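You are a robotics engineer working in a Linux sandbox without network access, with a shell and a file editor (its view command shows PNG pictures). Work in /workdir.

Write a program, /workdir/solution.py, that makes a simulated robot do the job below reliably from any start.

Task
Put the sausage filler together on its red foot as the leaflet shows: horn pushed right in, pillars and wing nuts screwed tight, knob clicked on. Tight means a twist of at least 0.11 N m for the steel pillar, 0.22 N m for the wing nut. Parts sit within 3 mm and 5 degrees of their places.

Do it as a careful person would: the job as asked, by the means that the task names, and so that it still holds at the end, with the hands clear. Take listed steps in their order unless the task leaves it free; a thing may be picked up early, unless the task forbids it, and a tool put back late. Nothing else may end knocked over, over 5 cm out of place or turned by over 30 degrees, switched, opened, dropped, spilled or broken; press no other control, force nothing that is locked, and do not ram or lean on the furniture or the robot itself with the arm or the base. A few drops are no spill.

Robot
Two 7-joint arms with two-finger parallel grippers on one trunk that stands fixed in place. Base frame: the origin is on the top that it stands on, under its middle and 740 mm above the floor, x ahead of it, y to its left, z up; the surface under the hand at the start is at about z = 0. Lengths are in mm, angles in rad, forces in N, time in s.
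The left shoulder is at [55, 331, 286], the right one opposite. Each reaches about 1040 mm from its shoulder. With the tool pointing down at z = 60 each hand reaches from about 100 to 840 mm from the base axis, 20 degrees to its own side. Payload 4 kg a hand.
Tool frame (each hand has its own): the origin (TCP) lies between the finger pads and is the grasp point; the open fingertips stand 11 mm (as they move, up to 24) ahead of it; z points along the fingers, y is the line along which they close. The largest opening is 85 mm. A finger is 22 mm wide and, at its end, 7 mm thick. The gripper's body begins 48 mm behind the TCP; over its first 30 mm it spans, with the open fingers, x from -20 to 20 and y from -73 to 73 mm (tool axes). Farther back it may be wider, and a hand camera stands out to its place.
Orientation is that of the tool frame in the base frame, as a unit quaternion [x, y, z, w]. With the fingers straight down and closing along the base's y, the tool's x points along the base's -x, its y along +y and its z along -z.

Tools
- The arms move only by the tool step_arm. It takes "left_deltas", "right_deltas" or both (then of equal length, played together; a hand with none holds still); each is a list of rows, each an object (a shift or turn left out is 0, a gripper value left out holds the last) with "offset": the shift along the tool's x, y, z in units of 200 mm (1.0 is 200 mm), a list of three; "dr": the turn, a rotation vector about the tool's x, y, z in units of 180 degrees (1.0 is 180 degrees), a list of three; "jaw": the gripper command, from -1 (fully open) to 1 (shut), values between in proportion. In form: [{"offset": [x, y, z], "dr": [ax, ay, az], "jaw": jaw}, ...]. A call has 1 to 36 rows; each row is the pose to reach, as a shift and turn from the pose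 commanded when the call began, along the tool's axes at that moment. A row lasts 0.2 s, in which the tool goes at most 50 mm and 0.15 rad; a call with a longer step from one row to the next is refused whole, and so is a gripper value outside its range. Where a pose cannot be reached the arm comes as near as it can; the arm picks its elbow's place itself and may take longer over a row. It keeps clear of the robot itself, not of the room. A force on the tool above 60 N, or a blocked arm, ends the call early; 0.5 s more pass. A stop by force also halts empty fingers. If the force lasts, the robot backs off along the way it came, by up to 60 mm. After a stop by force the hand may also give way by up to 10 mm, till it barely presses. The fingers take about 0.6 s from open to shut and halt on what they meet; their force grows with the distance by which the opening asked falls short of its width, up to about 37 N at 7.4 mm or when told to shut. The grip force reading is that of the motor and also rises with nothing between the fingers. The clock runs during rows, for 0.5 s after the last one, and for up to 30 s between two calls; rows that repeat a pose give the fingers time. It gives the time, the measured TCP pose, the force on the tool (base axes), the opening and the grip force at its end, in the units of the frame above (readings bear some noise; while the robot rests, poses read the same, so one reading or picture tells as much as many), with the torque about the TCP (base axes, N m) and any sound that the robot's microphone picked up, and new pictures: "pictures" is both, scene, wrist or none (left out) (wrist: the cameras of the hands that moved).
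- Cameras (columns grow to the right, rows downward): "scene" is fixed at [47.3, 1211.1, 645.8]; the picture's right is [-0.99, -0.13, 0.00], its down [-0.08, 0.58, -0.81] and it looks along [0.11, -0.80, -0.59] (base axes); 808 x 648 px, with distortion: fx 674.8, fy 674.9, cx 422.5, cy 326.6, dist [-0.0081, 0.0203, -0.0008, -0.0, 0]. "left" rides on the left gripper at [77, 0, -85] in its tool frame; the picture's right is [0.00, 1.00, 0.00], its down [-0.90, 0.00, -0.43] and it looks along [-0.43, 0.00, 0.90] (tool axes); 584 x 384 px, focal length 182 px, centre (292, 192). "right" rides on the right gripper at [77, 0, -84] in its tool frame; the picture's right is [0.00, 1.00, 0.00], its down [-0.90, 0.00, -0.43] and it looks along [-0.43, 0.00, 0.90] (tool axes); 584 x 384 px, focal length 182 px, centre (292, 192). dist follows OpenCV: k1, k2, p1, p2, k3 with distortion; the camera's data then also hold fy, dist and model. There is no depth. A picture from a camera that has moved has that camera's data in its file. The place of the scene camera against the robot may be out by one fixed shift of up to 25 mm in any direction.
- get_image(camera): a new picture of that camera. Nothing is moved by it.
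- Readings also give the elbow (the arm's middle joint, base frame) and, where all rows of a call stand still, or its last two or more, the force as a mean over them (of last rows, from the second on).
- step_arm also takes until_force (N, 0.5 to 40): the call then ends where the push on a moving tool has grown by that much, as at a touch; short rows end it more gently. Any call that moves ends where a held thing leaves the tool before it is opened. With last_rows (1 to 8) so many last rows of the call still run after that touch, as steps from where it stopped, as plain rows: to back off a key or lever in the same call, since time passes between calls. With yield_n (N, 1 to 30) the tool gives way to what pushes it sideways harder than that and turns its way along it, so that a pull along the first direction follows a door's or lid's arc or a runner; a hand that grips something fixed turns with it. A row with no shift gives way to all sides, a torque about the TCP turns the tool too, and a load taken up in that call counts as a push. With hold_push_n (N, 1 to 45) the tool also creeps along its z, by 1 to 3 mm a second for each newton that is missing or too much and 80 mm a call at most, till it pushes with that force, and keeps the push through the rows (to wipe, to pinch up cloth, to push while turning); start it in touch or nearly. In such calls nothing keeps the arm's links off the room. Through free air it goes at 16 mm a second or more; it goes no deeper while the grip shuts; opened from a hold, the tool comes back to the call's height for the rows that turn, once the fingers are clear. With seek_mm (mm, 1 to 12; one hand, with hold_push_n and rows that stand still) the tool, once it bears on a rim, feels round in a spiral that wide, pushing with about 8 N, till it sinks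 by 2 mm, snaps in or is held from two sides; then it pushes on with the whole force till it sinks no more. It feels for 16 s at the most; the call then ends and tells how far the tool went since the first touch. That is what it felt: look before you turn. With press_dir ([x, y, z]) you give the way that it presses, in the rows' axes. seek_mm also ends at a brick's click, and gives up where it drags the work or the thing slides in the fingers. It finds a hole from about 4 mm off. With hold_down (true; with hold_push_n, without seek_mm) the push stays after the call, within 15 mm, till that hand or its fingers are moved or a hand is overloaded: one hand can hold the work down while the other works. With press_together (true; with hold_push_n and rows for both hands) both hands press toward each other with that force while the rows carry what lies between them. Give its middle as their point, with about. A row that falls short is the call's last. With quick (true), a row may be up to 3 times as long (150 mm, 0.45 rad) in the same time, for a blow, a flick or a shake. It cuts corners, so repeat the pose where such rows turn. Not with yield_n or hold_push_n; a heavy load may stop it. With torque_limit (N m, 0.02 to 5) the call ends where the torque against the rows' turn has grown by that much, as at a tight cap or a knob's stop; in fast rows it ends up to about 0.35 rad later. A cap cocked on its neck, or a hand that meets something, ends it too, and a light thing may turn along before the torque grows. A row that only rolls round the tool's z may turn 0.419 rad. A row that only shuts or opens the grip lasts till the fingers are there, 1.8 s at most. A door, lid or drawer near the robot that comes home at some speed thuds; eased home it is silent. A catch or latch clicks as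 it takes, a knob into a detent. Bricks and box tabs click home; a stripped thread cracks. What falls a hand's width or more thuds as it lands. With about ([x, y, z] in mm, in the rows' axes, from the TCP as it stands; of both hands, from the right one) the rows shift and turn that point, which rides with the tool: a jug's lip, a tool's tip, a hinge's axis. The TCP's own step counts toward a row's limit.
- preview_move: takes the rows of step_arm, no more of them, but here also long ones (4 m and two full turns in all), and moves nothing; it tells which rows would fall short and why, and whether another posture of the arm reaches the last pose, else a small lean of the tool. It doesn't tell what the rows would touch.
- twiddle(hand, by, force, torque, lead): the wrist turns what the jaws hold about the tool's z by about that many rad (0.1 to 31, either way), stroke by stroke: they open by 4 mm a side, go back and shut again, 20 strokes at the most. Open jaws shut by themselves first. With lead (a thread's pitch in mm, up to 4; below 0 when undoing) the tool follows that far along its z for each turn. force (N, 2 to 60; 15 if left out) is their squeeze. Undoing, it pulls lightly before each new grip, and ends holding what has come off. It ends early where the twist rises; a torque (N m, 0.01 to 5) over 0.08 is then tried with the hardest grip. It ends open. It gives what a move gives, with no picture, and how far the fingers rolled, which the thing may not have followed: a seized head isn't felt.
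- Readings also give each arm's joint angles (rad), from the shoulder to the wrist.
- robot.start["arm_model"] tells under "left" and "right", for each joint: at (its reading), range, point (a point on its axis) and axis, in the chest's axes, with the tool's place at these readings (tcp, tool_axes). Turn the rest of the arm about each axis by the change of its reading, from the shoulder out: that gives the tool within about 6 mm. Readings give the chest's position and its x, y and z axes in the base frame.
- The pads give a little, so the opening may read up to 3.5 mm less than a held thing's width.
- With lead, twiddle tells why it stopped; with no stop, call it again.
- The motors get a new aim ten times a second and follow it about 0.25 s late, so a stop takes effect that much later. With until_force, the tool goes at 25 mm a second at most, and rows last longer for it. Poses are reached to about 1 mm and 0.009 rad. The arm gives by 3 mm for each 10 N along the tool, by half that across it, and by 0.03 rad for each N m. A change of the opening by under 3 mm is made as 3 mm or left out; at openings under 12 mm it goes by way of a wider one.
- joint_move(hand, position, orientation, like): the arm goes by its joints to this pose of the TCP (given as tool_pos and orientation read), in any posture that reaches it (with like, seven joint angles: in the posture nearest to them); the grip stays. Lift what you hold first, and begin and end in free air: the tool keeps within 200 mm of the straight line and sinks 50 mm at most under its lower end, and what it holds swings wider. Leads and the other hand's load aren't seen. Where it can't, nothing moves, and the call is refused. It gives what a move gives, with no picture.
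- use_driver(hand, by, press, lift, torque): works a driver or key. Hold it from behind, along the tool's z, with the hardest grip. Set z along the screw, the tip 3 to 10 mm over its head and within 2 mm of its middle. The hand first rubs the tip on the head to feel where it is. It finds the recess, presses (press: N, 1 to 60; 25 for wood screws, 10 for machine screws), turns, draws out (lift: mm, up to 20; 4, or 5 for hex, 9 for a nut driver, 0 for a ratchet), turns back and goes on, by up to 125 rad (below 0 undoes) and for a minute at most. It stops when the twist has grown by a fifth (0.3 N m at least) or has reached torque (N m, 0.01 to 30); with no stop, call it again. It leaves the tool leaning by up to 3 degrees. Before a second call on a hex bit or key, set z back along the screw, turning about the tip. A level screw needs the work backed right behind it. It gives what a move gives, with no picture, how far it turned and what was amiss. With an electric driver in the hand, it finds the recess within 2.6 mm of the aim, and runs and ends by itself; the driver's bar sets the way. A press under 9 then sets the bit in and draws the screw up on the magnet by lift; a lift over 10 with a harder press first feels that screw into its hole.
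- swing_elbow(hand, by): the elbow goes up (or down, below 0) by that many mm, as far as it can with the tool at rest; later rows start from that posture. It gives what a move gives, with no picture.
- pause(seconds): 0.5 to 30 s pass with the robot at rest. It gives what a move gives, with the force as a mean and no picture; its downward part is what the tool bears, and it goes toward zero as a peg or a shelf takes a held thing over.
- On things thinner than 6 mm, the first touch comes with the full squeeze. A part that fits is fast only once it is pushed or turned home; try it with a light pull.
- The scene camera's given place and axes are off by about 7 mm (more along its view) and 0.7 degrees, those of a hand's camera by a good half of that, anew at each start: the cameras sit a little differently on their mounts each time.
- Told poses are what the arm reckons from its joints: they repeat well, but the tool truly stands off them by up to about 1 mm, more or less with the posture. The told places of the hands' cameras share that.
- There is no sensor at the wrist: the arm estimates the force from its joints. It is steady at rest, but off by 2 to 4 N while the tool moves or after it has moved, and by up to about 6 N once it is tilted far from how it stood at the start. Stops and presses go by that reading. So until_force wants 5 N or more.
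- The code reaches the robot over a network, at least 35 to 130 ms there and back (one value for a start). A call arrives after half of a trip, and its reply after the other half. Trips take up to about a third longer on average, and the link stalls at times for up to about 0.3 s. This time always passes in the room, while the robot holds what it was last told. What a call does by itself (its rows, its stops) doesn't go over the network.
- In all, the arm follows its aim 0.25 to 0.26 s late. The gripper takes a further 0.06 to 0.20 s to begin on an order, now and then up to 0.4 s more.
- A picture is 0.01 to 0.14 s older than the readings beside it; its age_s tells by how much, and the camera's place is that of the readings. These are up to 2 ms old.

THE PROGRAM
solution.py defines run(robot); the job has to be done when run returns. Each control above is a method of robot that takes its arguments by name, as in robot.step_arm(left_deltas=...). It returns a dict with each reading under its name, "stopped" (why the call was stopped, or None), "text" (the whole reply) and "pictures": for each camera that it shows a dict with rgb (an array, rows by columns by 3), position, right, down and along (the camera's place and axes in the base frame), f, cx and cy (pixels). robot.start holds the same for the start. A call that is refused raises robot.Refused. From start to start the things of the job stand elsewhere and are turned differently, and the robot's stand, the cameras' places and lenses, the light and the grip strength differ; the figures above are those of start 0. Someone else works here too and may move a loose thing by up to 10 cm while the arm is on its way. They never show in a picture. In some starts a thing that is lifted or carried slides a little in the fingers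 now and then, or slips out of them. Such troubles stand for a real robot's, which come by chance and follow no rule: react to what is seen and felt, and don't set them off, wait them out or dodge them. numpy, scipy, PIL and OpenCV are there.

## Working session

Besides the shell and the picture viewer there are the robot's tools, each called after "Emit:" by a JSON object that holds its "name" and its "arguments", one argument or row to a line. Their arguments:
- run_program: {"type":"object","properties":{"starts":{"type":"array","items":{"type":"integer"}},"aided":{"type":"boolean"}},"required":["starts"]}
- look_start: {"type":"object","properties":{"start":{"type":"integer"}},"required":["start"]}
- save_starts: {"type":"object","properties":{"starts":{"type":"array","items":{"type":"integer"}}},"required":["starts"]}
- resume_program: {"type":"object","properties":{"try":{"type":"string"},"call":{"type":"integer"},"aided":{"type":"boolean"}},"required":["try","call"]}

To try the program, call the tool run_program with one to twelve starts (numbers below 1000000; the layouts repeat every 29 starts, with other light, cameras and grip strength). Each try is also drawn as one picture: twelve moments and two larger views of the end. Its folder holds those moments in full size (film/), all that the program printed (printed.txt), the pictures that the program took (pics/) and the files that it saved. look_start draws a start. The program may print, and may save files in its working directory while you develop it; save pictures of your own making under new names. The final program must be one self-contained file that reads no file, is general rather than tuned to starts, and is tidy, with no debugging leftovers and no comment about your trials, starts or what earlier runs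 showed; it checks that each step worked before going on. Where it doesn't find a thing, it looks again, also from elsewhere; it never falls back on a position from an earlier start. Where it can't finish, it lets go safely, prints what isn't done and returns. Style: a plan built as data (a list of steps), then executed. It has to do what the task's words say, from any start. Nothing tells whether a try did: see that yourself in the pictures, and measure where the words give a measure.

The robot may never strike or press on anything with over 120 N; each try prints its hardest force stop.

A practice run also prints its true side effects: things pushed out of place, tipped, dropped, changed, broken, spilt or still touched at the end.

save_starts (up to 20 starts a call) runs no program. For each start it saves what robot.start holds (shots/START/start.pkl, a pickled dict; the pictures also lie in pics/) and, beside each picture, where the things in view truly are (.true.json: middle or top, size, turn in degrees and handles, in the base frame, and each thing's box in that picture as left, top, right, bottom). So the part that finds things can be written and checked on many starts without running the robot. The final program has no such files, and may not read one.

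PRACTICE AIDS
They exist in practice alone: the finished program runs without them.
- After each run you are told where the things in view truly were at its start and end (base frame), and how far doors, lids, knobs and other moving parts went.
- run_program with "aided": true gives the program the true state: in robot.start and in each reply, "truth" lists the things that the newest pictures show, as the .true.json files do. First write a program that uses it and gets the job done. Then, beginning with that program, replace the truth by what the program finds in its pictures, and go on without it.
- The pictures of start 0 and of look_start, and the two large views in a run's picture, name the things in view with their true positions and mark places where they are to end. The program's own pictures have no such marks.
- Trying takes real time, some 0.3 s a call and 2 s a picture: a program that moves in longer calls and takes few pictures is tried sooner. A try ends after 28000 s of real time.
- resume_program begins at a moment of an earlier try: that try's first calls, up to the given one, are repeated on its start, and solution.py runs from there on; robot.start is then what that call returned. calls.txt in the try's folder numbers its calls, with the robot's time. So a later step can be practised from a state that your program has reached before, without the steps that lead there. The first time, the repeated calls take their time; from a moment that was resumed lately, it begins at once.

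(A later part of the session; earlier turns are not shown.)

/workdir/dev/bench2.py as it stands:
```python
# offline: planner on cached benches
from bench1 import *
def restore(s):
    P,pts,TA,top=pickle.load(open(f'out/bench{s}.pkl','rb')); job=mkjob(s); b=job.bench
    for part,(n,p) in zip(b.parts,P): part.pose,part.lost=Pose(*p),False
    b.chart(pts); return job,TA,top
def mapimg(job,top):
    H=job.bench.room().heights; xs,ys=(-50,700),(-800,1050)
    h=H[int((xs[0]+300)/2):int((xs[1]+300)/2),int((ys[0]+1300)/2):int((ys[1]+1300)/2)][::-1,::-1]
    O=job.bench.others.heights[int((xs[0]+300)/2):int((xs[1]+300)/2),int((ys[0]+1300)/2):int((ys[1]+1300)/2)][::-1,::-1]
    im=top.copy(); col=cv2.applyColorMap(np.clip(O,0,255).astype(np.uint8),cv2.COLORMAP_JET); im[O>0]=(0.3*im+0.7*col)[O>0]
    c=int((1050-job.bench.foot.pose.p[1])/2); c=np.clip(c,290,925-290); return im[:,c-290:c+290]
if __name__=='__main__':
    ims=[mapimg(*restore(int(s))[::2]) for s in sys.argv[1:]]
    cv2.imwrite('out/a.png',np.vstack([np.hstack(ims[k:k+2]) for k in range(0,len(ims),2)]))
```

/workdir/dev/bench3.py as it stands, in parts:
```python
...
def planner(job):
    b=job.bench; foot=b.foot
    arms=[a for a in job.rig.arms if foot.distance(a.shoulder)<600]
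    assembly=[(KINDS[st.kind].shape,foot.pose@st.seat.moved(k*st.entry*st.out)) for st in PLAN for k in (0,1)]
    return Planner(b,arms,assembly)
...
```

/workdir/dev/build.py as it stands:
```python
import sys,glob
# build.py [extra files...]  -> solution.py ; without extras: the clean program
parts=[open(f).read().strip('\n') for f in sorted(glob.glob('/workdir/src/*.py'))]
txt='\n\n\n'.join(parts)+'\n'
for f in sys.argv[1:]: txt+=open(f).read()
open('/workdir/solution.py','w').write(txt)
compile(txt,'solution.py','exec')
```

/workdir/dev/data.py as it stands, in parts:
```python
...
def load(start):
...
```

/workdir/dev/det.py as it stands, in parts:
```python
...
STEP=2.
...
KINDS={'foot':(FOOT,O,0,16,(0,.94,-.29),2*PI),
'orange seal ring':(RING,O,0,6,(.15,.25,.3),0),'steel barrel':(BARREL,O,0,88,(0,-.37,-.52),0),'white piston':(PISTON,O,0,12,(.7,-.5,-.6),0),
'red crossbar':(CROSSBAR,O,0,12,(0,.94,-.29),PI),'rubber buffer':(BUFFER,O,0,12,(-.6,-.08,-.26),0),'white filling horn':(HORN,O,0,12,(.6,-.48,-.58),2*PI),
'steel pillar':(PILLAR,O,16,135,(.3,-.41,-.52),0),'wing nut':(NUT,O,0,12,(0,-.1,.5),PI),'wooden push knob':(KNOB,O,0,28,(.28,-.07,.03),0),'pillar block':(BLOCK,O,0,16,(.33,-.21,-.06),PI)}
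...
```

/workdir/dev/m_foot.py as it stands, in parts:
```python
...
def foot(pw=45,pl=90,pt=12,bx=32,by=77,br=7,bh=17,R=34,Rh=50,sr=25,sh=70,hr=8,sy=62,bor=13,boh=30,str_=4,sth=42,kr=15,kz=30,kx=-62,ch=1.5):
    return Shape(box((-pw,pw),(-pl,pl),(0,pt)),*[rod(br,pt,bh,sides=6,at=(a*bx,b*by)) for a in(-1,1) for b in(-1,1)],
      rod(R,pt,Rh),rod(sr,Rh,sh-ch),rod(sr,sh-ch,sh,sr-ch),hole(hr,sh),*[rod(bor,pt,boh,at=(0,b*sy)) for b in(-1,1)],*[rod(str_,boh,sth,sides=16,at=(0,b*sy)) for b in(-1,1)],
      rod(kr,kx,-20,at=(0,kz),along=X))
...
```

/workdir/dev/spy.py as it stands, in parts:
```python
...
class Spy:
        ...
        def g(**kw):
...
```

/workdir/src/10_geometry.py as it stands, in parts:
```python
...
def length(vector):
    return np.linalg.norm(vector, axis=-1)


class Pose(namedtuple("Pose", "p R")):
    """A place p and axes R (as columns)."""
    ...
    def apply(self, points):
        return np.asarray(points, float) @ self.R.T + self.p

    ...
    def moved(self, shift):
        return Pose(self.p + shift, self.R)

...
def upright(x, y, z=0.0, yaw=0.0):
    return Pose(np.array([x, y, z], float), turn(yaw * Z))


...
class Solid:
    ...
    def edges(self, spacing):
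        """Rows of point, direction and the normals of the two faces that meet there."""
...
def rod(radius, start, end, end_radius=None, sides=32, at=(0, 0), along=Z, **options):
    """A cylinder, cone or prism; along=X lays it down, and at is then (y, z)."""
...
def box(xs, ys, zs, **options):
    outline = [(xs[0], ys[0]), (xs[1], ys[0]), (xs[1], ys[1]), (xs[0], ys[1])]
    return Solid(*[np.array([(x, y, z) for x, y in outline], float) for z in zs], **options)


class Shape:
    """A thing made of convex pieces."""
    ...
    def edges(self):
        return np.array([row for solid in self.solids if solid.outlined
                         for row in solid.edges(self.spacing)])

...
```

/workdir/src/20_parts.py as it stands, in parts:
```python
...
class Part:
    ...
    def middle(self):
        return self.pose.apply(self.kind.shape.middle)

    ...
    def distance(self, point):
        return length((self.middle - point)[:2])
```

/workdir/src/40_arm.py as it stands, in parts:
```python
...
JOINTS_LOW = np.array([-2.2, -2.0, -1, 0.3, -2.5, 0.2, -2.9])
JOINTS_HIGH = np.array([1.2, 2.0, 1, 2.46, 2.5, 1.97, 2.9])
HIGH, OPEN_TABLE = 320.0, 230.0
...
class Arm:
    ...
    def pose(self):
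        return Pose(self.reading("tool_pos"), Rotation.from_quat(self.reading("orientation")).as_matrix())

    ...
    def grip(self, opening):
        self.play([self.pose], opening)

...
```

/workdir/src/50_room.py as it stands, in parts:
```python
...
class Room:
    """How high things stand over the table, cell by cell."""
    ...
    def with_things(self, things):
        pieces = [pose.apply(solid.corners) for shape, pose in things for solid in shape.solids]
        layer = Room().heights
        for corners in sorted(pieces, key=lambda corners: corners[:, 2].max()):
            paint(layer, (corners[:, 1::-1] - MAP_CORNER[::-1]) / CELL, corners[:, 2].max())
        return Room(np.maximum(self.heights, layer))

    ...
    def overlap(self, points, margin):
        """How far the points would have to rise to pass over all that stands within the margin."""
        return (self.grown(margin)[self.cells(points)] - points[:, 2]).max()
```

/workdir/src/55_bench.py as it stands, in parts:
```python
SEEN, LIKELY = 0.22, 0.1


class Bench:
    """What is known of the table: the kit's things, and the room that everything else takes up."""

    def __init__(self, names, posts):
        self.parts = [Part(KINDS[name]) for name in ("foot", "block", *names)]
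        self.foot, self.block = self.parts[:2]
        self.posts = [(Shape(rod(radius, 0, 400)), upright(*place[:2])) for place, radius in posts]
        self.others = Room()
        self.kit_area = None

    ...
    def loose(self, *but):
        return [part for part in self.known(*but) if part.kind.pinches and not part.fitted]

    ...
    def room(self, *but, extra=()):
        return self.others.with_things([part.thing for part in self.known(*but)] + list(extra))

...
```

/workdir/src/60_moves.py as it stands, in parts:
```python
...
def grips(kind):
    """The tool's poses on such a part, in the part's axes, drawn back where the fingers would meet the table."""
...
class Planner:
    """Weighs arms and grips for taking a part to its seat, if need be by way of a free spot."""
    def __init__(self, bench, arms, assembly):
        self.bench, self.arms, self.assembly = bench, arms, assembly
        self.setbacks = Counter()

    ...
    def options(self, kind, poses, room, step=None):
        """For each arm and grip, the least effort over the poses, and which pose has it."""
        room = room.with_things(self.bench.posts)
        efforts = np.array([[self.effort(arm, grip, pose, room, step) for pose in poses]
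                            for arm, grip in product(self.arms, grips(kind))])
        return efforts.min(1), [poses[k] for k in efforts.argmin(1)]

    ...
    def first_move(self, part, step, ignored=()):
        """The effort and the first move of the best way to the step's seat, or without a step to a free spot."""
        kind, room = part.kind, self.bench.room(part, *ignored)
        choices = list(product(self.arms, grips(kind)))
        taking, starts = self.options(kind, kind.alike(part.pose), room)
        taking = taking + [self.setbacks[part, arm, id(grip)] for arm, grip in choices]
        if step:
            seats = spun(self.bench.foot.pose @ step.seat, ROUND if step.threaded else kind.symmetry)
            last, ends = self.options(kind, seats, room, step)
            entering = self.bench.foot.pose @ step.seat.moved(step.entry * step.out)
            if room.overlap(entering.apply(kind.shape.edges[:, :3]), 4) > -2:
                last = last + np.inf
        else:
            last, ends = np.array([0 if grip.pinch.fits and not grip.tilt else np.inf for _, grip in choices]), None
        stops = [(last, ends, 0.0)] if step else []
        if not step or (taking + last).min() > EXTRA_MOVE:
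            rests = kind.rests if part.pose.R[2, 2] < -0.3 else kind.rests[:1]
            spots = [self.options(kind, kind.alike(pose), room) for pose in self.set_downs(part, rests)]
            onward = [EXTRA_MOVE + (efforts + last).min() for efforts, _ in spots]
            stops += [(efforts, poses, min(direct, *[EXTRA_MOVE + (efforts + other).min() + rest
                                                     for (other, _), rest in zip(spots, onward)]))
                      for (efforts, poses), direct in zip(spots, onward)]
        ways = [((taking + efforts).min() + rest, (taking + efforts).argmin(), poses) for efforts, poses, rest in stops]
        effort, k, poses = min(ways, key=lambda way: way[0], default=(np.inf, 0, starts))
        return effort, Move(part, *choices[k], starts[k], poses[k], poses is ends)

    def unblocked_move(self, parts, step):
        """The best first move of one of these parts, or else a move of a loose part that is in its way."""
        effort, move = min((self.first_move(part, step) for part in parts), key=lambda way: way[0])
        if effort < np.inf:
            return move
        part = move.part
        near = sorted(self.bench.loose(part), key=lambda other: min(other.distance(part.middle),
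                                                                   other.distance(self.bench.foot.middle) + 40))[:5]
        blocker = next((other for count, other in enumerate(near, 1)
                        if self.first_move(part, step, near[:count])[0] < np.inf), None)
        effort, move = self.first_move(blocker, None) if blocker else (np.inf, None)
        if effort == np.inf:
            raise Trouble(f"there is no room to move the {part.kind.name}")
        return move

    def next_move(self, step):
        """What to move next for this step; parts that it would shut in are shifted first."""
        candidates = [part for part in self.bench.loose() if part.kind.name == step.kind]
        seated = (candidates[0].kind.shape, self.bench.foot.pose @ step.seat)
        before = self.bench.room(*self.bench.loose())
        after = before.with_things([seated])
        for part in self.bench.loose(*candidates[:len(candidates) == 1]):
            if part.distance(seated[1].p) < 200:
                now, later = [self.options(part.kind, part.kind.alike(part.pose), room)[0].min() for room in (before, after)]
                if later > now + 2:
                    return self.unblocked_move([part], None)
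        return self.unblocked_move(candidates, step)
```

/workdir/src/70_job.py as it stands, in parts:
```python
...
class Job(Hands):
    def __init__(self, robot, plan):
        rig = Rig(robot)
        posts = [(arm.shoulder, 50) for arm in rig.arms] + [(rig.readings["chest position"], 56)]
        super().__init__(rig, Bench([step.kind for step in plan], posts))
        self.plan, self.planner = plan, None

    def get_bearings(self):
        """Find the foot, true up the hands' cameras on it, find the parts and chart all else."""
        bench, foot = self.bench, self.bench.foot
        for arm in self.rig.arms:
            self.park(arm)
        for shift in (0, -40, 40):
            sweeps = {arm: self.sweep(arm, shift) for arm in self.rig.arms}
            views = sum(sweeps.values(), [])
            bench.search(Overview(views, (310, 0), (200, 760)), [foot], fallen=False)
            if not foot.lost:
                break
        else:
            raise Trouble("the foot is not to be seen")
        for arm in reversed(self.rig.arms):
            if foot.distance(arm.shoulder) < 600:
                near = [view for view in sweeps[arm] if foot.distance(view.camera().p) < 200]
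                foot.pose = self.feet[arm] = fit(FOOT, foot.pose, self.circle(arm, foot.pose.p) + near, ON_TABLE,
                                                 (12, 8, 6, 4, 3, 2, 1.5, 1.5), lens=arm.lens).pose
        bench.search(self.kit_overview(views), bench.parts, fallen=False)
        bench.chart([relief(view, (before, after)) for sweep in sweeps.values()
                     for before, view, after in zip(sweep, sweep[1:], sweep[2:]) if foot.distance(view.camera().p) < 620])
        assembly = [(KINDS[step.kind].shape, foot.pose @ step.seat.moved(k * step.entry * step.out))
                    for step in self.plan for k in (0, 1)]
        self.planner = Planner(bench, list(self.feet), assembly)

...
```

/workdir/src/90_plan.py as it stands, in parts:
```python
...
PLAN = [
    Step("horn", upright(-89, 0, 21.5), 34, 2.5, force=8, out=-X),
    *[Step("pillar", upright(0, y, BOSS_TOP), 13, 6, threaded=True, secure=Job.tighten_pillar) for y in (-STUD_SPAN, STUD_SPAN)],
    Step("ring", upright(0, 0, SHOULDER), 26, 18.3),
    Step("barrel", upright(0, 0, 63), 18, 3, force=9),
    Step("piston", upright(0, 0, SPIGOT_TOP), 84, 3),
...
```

View /workdir/runs/035_start44/film.png

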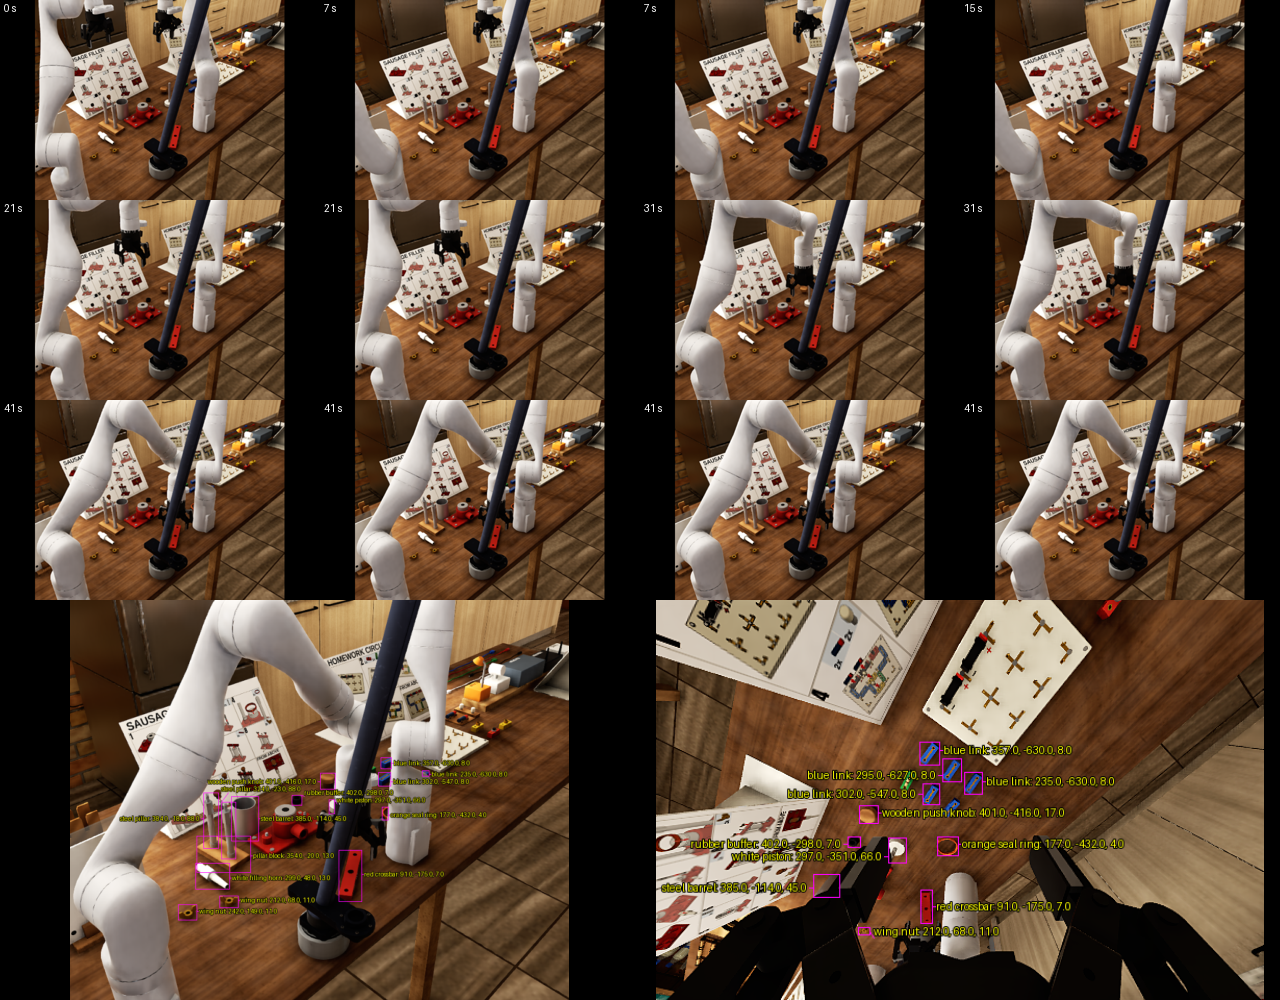

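```bash
cd /workdir
python3 - <<'E'
import re
def sub(f,a,b,n=1):
    s=open(f).read(); assert a in s,(f,a); open(f,'w').write(s.replace(a,b) if n==0 else s.replace(a,b,n))
sub('src/55_bench.py','''    def __init__(self, names, posts):''','''    def __init__(self, names, chest, shoulders):''')
sub('src/55_bench.py','''        self.posts = [(Shape(rod(radius, 0, 400)), upright(*place[:2])) for place, radius in posts]''',
'''        self.posts = [(MAST, upright(*chest[:2]))] + [(ARM_BASE, upright(*place[:2])) for place in shoulders]''')
sub('src/55_bench.py','''SEEN, LIKELY = 0.22, 0.1
''','''SEEN, LIKELY = 0.22, 0.1
MAST = Shape(rod(50, 0, 110), box((-120, 74), (-30, 30), (0, 110)), rod(24, 110, 400))
ARM_BASE = Shape(rod(50, 0, 400))
''')
sub('src/70_job.py','''        posts = [(arm.shoulder, 50) for arm in rig.arms] + [(rig.readings["chest position"], 56)]
        super().__init__(rig, Bench([step.kind for step in plan], posts))''','''        shoulders = [arm.shoulder for arm in rig.arms]
        super().__init__(rig, Bench([step.kind for step in plan], rig.readings["chest position"], shoulders))''')
sub('src/70_job.py','foot.distance(arm.shoulder) < 600','foot.distance(arm.shoulder) < 700')
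sub('src/40_arm.py','JOINTS_HIGH = np.array([1.2,','JOINTS_HIGH = np.array([1.55,')
sub('src/60_moves.py','''        room = room.with_things(self.bench.posts)
        efforts''','''        efforts''')
sub('src/60_moves.py','''self.bench.room(part, *ignored)''','''self.bench.room(part, *ignored, extra=self.bench.posts)''')
sub('src/60_moves.py','''before = self.bench.room(*self.bench.loose())''','''before = self.bench.room(*self.bench.loose(), extra=self.bench.posts)''')
sub('dev/bench3.py','<600]','<700]')
E
cd dev; export OMP_NUM_THREADS=1; (timeout 550 python3 bench3.py 0 14 > out/d1.txt 2>&1 & timeout 550 python3 bench3.py 14 28 > out/d2.txt 2>&1; wait); cat out/d1.txt out/d2.txt
```

```text
0 ['l'] horn/l15 0.6+5.2; ring/l30 2.1+3.6; barrel/l22 1.9+1.9 t=8
1 ['l', 'r'] horn/r7 0.1+1.6; ring/r15 1.5+1.1; crossbar/l22 2.1+2.9; nut/l 1.3+0.0; SHIFT nut/l15 0.6+0.3 [514. 204.]->[450. 122.]; buffer/r7 1.3+0.5 t=22
2 ['l', 'r'] SHIFT buffer/l 0.1+0.0 [ 190. -152.]->[ 430. -111.]; barrel/l30 4.1+3.5; crossbar/r7 1.1+0.5 t=22
3 ['l'] SHIFT horn/l22 4.2+0.6 [323. 608.]->[210. 661.]; horn/l22 0.6+6.2; ring/l22 1.2+2.2; barrel/l30 2.4+3.3; piston/l15 1.4+0.8; crossbar/l15 1.2+1.9; nut/l 1.3+0.0 t=9
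4 ['l'] SHIFT piston/l15 1.1+0.3 [222. 431.]->[350. 640.]; SHIFT horn/l7 0.4+0.1 [236. 624.]->[410. 250.]; horn/l22 0.6+6.2; ring/l22 2.1+2.2; barrel/l22 2.0+1.9; crossbar/l15 1.7+1.9; nut/l 1.0+0.1; SHIFT nut/l22 0.9+0.6 [288. 681.]->[410. 660.] t=14
5 ['l', 'r'] SHIFT horn/l15 3.9+0.6 [269.  -0.]->[200. -80.]; horn/l 0.0+1.2; ring/l7 0.8+0.2; piston/r15 1.5+0.8; crossbar/l7 0.8+1.2; buffer/r15 0.3+1.1 t=11
6 ['l', 'r'] !!horn:there is no room to move the horn t=5
7 ['l', 'r'] horn/l7 3.1+1.2; SHIFT nut/r15 1.3+0.3 [297. 234.]->[200. 139.] t=24
8 ['l'] SHIFT horn/l 0.0+0.0 [341. 647.]->[440.  70.]; horn/l22 0.6+6.2; ring/l22 1.7+2.2; crossbar/l45 2.9+7.7; nut/l 0.9+0.0 t=5
9 ['l', 'r'] horn/l15 2.6+5.0; crossbar/r7 0.6+1.2; SHIFT nut/l7 2.4+0.1 [252. 498.]->[230. -40.]; SHIFT nut/l45 5.6+2.5 [317. 487.]->[410.   0.] t=27
10 ['l'] SHIFT piston/l22 2.1+0.6 [179. 349.]->[240. 700.]; SHIFT horn/l7 0.4+0.6 [311. 611.]->[210. 110.]; horn/l22 0.6+6.2; pillar/l 1.4+0.6; ring/l22 1.6+2.2; crossbar/l7 0.1+1.4; SHIFT nut/l15 0.3+0.3 [129. 581.]->[200. 710.]; buffer/l15 1.1+1.1 t=11
11 ['l'] horn/l22 1.6+6.2; ring/l15 1.3+1.1; barrel/l15 1.3+0.8; piston/l30 2.3+3.3; crossbar/l22 1.6+2.9; SHIFT nut/l7 1.2+0.1 [348. 674.]->[290. 620.]; buffer/l22 2.0+2.9 t=12
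12 ['l', 'r'] !!horn:there is no room to move the horn t=8
13 ['l', 'r'] SHIFT buffer/l7 0.4+0.1 [ 225. -129.]->[420. -80.]; SHIFT horn/r15 3.3+0.3 [320. 108.]->[ 410. -170.]; ring/r7 0.7+0.2; nut/r 3.0+0.0 t=27
14 ['l', 'r'] SHIFT barrel/l 0.0+0.0 [394. -80.]->[390. 111.]; crossbar/r7 1.0+1.2; SHIFT nut/l7 0.4+0.1 [517. 129.]->[370.  81.]; SHIFT nut/l15 1.4+0.3 [305. 193.]->[370.  81.]; knob/r7 0.7+0.2 t=28
15 ['l', 'r'] SHIFT horn/r22 1.7+0.6 [297.  45.]->[200. -39.]; ring/l22 0.9+2.4; crossbar/l 1.3+1.0 t=16
16 ['l', 'r'] SHIFT piston/l7 0.1+0.1 [ 196. -215.]->[330.  40.]; horn/l 0.3+1.2; SHIFT crossbar/r22 2.1+0.6 [ 197. -350.]->[ 400. -380.]; ring/l22 1.4+2.2; crossbar/r7 0.1+1.2; buffer/r7 0.8+0.5 t=18
17 ['l', 'r'] horn/l15 0.6+5.0; crossbar/r7 1.7+1.2; SHIFT nut/r15 0.3+0.3 [215. 362.]->[240. -40.]; buffer/r7 1.1+0.5 t=18
18 ['l', 'r'] SHIFT horn/r30 2.4+1.1 [334. 199.]->[ 270. -210.]; crossbar/r7 0.1+1.2; nut/r 1.3+0.0 t=16
19 ['l', 'r'] horn/l 0.0+1.2; crossbar/l 1.3+1.0; buffer/r22 1.6+2.9 t=15
20 ['l', 'r'] SHIFT crossbar/r7 0.1+0.1 [168. 176.]->[280. -90.]; SHIFT pillar/l7 0.1+0.1 [342. 333.]->[330.  -0.]; horn/l15 1.4+5.0; barrel/l7 1.5+0.2; SHIFT nut/r7 0.6+0.1 [253. 332.]->[280. -20.]; SHIFT nut/l22 1.9+0.6 [196. 403.]->[280. -20.] t=31
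21 ['l', 'r'] horn/l7 1.0+3.2; ring/l 1.9+0.0; crossbar/r 1.0+1.0; SHIFT nut/r15 0.3+0.3 [192. 329.]->[380. 100.] t=28
22 ['l'] horn/l15 0.6+5.2; ring/l7 0.9+0.2; barrel/l30 2.4+3.3; piston/l7 1.0+0.2; crossbar/l7 0.1+1.2; nut/l 3.0+0.0 t=10
23 ['l', 'r'] horn/l30 5.4+6.3 t=13
24 ['l', 'r'] SHIFT barrel/r 0.1+0.0 [188. 168.]->[200.  30.]; SHIFT pillar/l7 0.1+0.1 [342. 317.]->[390. 410.]; horn/l15 1.9+5.0; ring/r7 0.9+0.2; crossbar/l15 1.3+1.8; nut/l 1.1+0.0; nut/l 1.3+0.0 t=26
25 ['l', 'r'] horn/l7 1.1+3.2; ring/l7 1.2+0.2; crossbar/r7 0.1+1.2; SHIFT nut/r15 0.3+0.3 [241. 334.]->[290. 240.] t=18
26 ['l', 'r'] horn/l22 2.7+5.4; pillar/l 1.4+0.6; piston/r7 1.2+0.2; SHIFT nut/l7 1.5+0.1 [231. 481.]->[200. -40.]; SHIFT nut/l15 1.5+0.3 [330. 470.]->[200. -40.] t=25
27 ['l', 'r'] SHIFT buffer/l 0.0+0.0 [ 200. -187.]->[ 200. -110.]; horn/l 1.0+1.0; crossbar/l7 0.1+1.2 t=17
```

```bash
cd /workdir/dev; python3 bench2.py 64 41 32 37; cat > t3.py <<'E'
from bench3 import *
for s in (64,41):
    job,TA,top=restore(s); pl=planner(job); b=job.bench
    print(s,[(p.kind.name,p.middle.round(),round(np.degrees(p.pose.yaw))) for p in b.parts])
    h=[p for p in b.parts if p.kind.name=='horn'][0]; st=PLAN[0]
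    room=b.room(h,extra=b.posts)
    ch=list(product(pl.arms,grips(h.kind)))
    t,_=pl.options(h.kind,[h.pose],room); l,_=pl.options(h.kind,[b.foot.pose@st.seat],room,st)
    print([(a.side[0],round(np.degrees(g.tilt)),round(x,1)) for (a,g),x in zip(ch,t) if x<99])
    print([(a.side[0],round(np.degrees(g.tilt)),round(x,1)) for (a,g),x in zip(ch,l) if x<99])
    entering=b.foot.pose@st.seat.moved(st.entry*st.out); print(room.overlap(entering.apply(h.kind.shape.edges[:, :3]), 4))
E
python3 t3.py
```

```text
64 [('foot', array([302.,  70.,  38.]), 0), ('block', array([382., 217.,   8.]), 176), ('horn', array([271., 322.,  13.]), -36), ('pillar', array([351., 219.,  88.]), -6), ('pillar', array([411., 215.,  88.]), -1), ('ring', array([ 350., -174.,    4.]), 0), ('barrel', array([182.,   3.,  45.]), 0), ('piston', array([350., -59.,  66.]), 0), ('crossbar', array([224., 185.,   7.]), 79), ('nut', array([375., 377.,  10.]), 57), ('nut', array([173., 397.,  10.]), 54), ('buffer', array([430.,  50.,   7.]), 0), ('knob', array([ 456., -256.,   16.]), 0)]
[('r', 15, np.float64(1.5)), ('r', 22, np.float64(4.0))]
[]
-121.3560291047472
41 [('foot', array([302.,  70.,  38.]), 0), ('block', array([370., 232.,   8.]), 10), ('horn', array([259., 335.,  13.]), 3), ('pillar', array([341., 227.,  88.]), 10), ('pillar', array([399., 237.,  88.]), 16), ('ring', array([144., -86.,   4.]), 0), ('barrel', array([125.,  58.,  45.]), 0), ('piston', array([ 254., -111.,   66.]), 0), ('crossbar', array([167., 294.,   7.]), 91), ('nut', array([263., 396.,  10.]), 115), ('nut', array([515., 368.,  10.]), 32), ('buffer', array([327., -99.,   7.]), 0), ('knob', array([ 377., -191.,   16.]), 0)]
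[('l', 45, np.float64(3.9)), ('l', 30, np.float64(2.1)), ('l', 15, np.float64(2.1)), ('l', 22, np.float64(1.7))]
[('l', 15, np.float64(5.2)), ('l', 0, np.float64(1.8)), ('l', 15, np.float64(3.8)), ('l', 30, np.float64(7.2)), ('l', 7, np.float64(4.4)), ('l', 7, np.float64(3.6)), ('l', 22, np.float64(5.3)), ('l', 15, np.float64(3.8)), ('l', 0, np.float64(1.8)), ('l', 15, np.float64(5.2)), ('l', 22, np.float64(4.9)), ('l', 7, np.float64(3.6)), ('l', 7, np.float64(4.4)), ('r', 15, np.float64(4.6)), ('r', 0, np.float64(1.0)), ('r', 15, np.float64(3.8)), ('r', 30, np.float64(6.3)), ('r', 7, np.float64(3.4)), ('r', 7, np.float64(3.2)), ('r', 22, np.float64(4.9)), ('r', 15, np.float64(3.8)), ('r', 0, np.float64(1.0)), ('r', 15, np.float64(4.6)), ('r', 22, np.float64(4.9)), ('r', 7, np.float64(3.2)), ('r', 7, np.float64(3.4))]
62.59285714285714
```

View /workdir/dev/out/a.png

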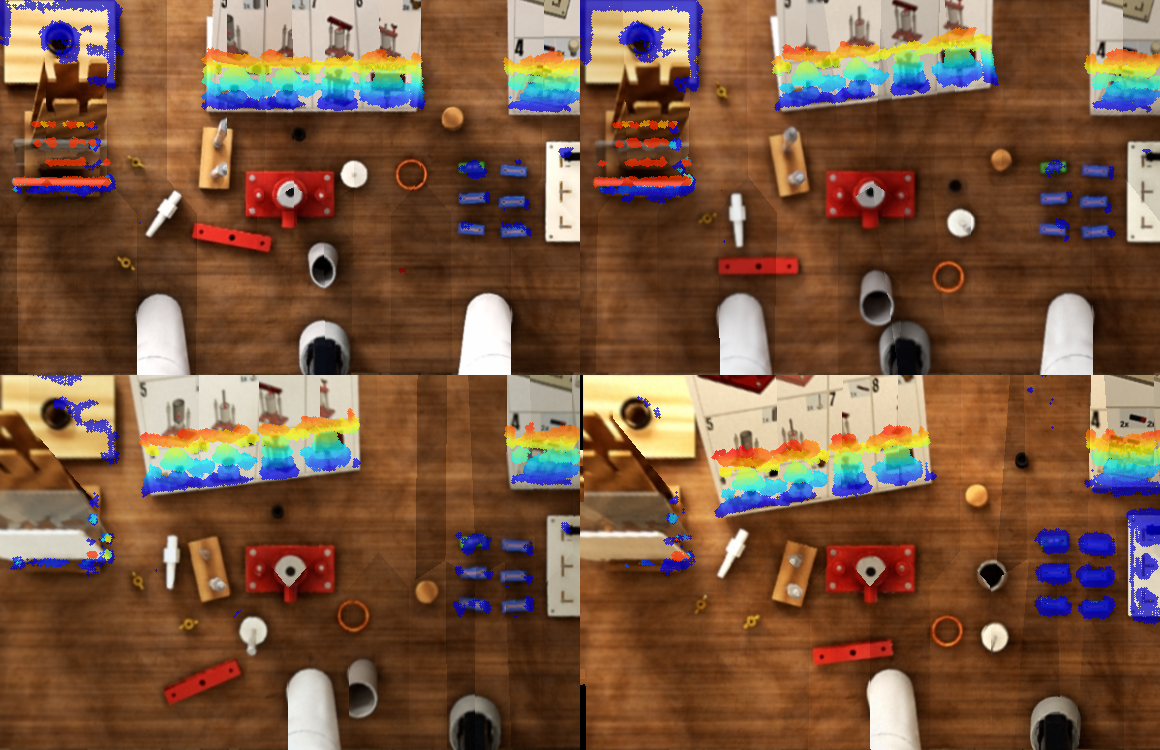

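```bash
cd /workdir; cat > dev/sub.py <<'E'
def sub(f,a,b,n=1):
    f='/workdir/'+f; s=open(f).read(); assert a in s,(f,a); open(f,'w').write(s.replace(a,b) if n==0 else s.replace(a,b,n))
E
cd dev; python3 - <<'E'
from sub import sub
sub('src/60_moves.py','''        near = sorted(self.bench.loose(part), key=lambda other: min(other.distance(part.middle),
                                                                   other.distance(self.bench.foot.middle) + 40))[:5]''',
'''        ends = [part.middle] + ([self.bench.foot.pose.apply(step.seat.p + step.entry * step.out)] if step else [])
        near = sorted(self.bench.loose(part), key=lambda other: min(map(other.distance, ends)))[:6]''')
E
grep -n "NAME" det2.py | head -3
cat > x4.py <<'E'

NAME={'red foot':'foot','pillar block':'block','white filling horn':'horn','steel pillar':'pillar','orange seal ring':'ring','steel barrel':'barrel','white piston':'piston','red crossbar':'crossbar','wing nut':'nut','rubber buffer':'buffer','wooden push knob':'knob'}
def note(*a): print('   #',*a,file=_SPY.log,flush=True)
def vs_truth(name,pose):
    sh=KINDS[name].shape; m=pose.apply(sh.middle)
    T=[t for t in _SPY.truth or [] if NAME.get(t['name'])==name]
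    if not T: return 'no truth'
    t=min(T,key=lambda t:length(m-t['centre']))
    return f"err {m-t['centre']} yaw {np.degrees(pose.yaw):.1f}/{t['yaw']} tilt {np.degrees(np.arccos(min(1,pose.R[2,2]))):.1f}/{t.get('tilt')} z0 {t.get('foot_top_z')}"
_fit=fit; _quiet=[0]
def fit(shape,pose,views,*a,**k):
    f=_fit(shape,pose,views,*a,**k)
    if not _quiet[0]:
        name=[n for n,kd in KINDS.items() if kd.shape is shape][0]
        note('fit',name,f'n={len(views)} sup={f.support:.2f} moved',f.pose.apply(shape.middle)-pose.apply(shape.middle),vs_truth(name,f.pose))
    return f
def _wrap(cls,name,before=None,after=None):
    g=getattr(cls,name)
    def h(self,*a,**k):
        note('>',name,before(self,*a,**k) if before else '')
        r=g(self,*a,**k)
        if after: note('<',name,after(self,r,*a))
        return r
    setattr(cls,name,h)
_search=Bench.search
def _s(self,ov,parts,fallen):
    lost=[p for p in parts if p.lost]; _quiet[0]=1; _search(self,ov,parts,fallen); _quiet[0]=0
    for p in lost: note('search',p.kind.name,'LOST' if p.lost else (p.middle.round(),vs_truth(p.kind.name,p.pose)))
Bench.search=_s
_wrap(Hands,'take',lambda s,m:f'{m.part.kind.name} {m.arm.side} tilt {np.degrees(m.grip.tilt):.0f} fits {m.fits} {m.start.p}->{m.end.p}')
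for _n in ('bring','set_down','let_go','circle','climb','see_cargo'): _wrap(Hands,_n)
for _n in ('insert','recover','look_round','check_seat','review'): _wrap(Job,_n)
_wrap(Job,'catch_thread',after=lambda s,r:r)
_feel=Arm.feel
def _f(self,goal,force,pace=2.0):
    r=_feel(self,goal,force,pace); c=_JOB.cargo
    note('feel',r,'short',self.pose.p-goal.p,(self.pose@c.held).p if c else ''); return r
Arm.feel=_f
_init=Job.__init__
def _i(self,*a):
    global _JOB
    _JOB=self; _init(self,*a)
Job.__init__=_i
def _state():
    b=_JOB.bench
    return dict(parts=[(p.pose and tuple(p.pose),p.lost,p.fitted) for p in b.parts],others=b.others.heights,area=b.kit_area.points,
        lens=[(a.lens.error,[(tuple(t),tuple(c)) for t,c in a.lens.sightings]) for a in _JOB.rig.arms],feet={a.side:tuple(p) for a,p in _JOB.feet.items()},arm=_JOB.arm.side)
_do=Job.do; _k=[0]
def _d(self,step):
    k=[i for i,s in enumerate(PLAN) if s is step][0]
    st=_state(); st['others']=st['others'].astype(np.float16); _pk.dump(st,open(f'state{k}.pkl','wb')); note('=========== STEP',k,step.kind,'at spy call',_SPY.n)
    _do(self,step)
Job.do=_d
_print=print
def print(*a,**k):
    _print(*a,**k)
    if 'file' not in k: _print('   ##',*a,file=_SPY.log,flush=True)
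_run=run
def run(robot):
    global _SPY
    _SPY=Spy(robot)
    if RESUME:
        d,k=RESUME; st=_pk.load(open(f'{d}/state{k}.pkl','rb')) if isinstance(d,str) else d
        _SPY.start.setdefault('arm_model',_pk.load(open(f'{d}/start.pkl','rb'))['arm_model'])
        def gb(job):
            b=job.bench
            for p,(pose,p.lost,p.fitted) in zip(b.parts,st['parts']): p.pose=pose and Pose(*pose)
            b.others=Room(st['others'].astype(np.float32)); b.kit_area=Delaunay(st['area'])
            for a,(e,s) in zip(job.rig.arms,st['lens']):
                a.lens.error=e
                for t,c in s: a.lens.note(Pose(*t),Pose(*c))
                if a.side in st['feet']: job.feet[a]=Pose(*st['feet'][a.side])
                if a.side==st['arm']: job.arm=a
            job.planner=Planner(b,list(job.feet),[(KINDS[s.kind].shape,b.foot.pose@s.seat.moved(k*s.entry*s.out)) for s in PLAN for k in (0,1)])
            do=job.do; job.do=lambda step: None if [i for i,s in enumerate(PLAN) if s is step][0]<k else do(step)
        Job.get_bearings=gb
    _run(_SPY)
RESUME=None
E
grep -n "^NAME" det2.py det.py; cd ..; python3 dev/build.py dev/spy.py dev/x4.py; cd dev; python3 bench3.py 6 7;  python3 bench3.py 12 13
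```

```text
3:NAME={'orange seal ring':'ring','steel barrel':'barrel','white piston':'piston','red crossbar':'crossbar','rubber buffer':'buffer','white filling horn':'horn','steel pillar':'pillar','wing nut':'nut','wooden push knob':'knob','pillar block':'block'}
7:        t0=time.time(); V,T=load(s); vs=V['left']+V['right']; T=[t for t in T if t['name'] in NAME]; c=np.mean([t['centre'] for t in T],0)
11:                if NAME[t['name']] in ('crossbar','piston','ring'):
det2.py:3:NAME={'orange seal ring':'ring','steel barrel':'barrel','white piston':'piston','red crossbar':'crossbar','rubber buffer':'buffer','white filling horn':'horn','steel pillar':'pillar','wing nut':'nut','wooden push knob':'knob','pillar block':'block'}
6 ['l', 'r'] SHIFT barrel/l 0.0+0.0 [182.   3.]->[ 240. -100.]; horn/r15 1.5+3.8; SHIFT nut/l15 0.6+0.3 [375. 377.]->[ 330. -150.]; SHIFT nut/l30 2.4+1.1 [173. 397.]->[ 330. -150.] t=37
12 ['l', 'r'] SHIFT barrel/r7 0.1+0.1 [125.  58.]->[420. -80.]; horn/l15 2.1+3.8; crossbar/r22 1.9+2.9; SHIFT nut/r22 1.7+0.6 [263. 396.]->[ 200. -140.] t=28
```

Emit:
{"name": "run_program", "arguments": {
  "starts": [47],
  "aided": true
}}

```text
start 47: the program ran to its end; ended at 283 s after 149 calls; force stops 0; side effects: none; picture: runs/036_start47/film.png
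truly, at the start (base frame, mm): orange seal ring middle [142.0, -193.0, 4.0], turned 25.0 degrees; steel barrel middle [141.0, -91.0, 45.0], turned -75.0 degrees; white piston middle [205.0, -300.0, 66.0], turned 8.0 degrees; red crossbar middle [150.0, 134.0, 7.0], turned -15.0 degrees; rubber buffer middle [285.0, -308.0, 7.0], turned -113.0 degrees; white filling horn middle [335.0, 198.0, 13.0], turned -100.0 degrees; steel pillar middle [333.0, 124.0, 88.0], turned -93.0 degrees; steel pillar middle [393.0, 120.0, 88.0], turned -93.0 degrees; wing nut middle [321.0, 261.0, 11.0], turned -146.0 degrees; wing nut middle [453.0, 200.0, 11.0], turned 79.0 degrees; wooden push knob middle [373.0, -191.0, 17.0], turned -12.0 degrees; green resistor block middle [364.0, -396.0, 11.0], turned -87.0 degrees; sausage filler leaflet middle [581.0, -58.0, 133.0], turned -88.0 degrees; blue link middle [302.0, -397.0, 8.0], turned -87.0 degrees; blue link middle [357.0, -480.0, 8.0], turned -94.0 degrees; blue link middle [240.0, -395.0, 8.0], turned -94.0 degrees
truly, at the end (base frame, mm): orange seal ring middle [142.0, -193.0, 4.0], turned 25.0 degrees; steel barrel middle [141.0, -91.0, 45.0], turned -75.0 degrees; white piston middle [205.0, -300.0, 66.0], turned 8.0 degrees; red crossbar middle [150.0, 134.0, 7.0], turned -15.0 degrees; rubber buffer middle [285.0, -308.0, 7.0], turned -113.0 degrees; white filling horn middle [270.0, -210.0, 13.0], turned 90.0 degrees; steel pillar middle [333.0, 124.0, 88.0], turned -93.0 degrees; steel pillar middle [393.0, 120.0, 88.0], turned -93.0 degrees; wing nut middle [321.0, 261.0, 11.0], turned -146.0 degrees; wooden push knob middle [373.0, -191.0, 17.0], turned -12.0 degrees; sausage filler leaflet middle [581.0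, -58.0, 133.0], turned -88.0 degrees; circuit leaflet middle [569.0, -680.0, 133.0], turned -90.0 degrees; blue link middle [302.0, -397.0, 8.0], turned -87.0 degrees; green resistor block middle [364.0, -396.0, 11.0], turned -87.0 degrees; blue link middle [240.0, -395.0, 8.0], turned -94.0 degrees; blue link middle [295.0, -477.0, 8.0], turned -89.0 degrees
horn: the left arm cannot go that way
horn: the left arm cannot go that way
horn: the left arm cannot go that way
horn: the left arm cannot go that way
horn: the left arm cannot go that way
horn: the left arm cannot go that way
Stopped, as the horn could not be fitted. Not done: horn, pillar, pillar, ring, barrel, piston, crossbar, nut, nut, buffer, knob.
```

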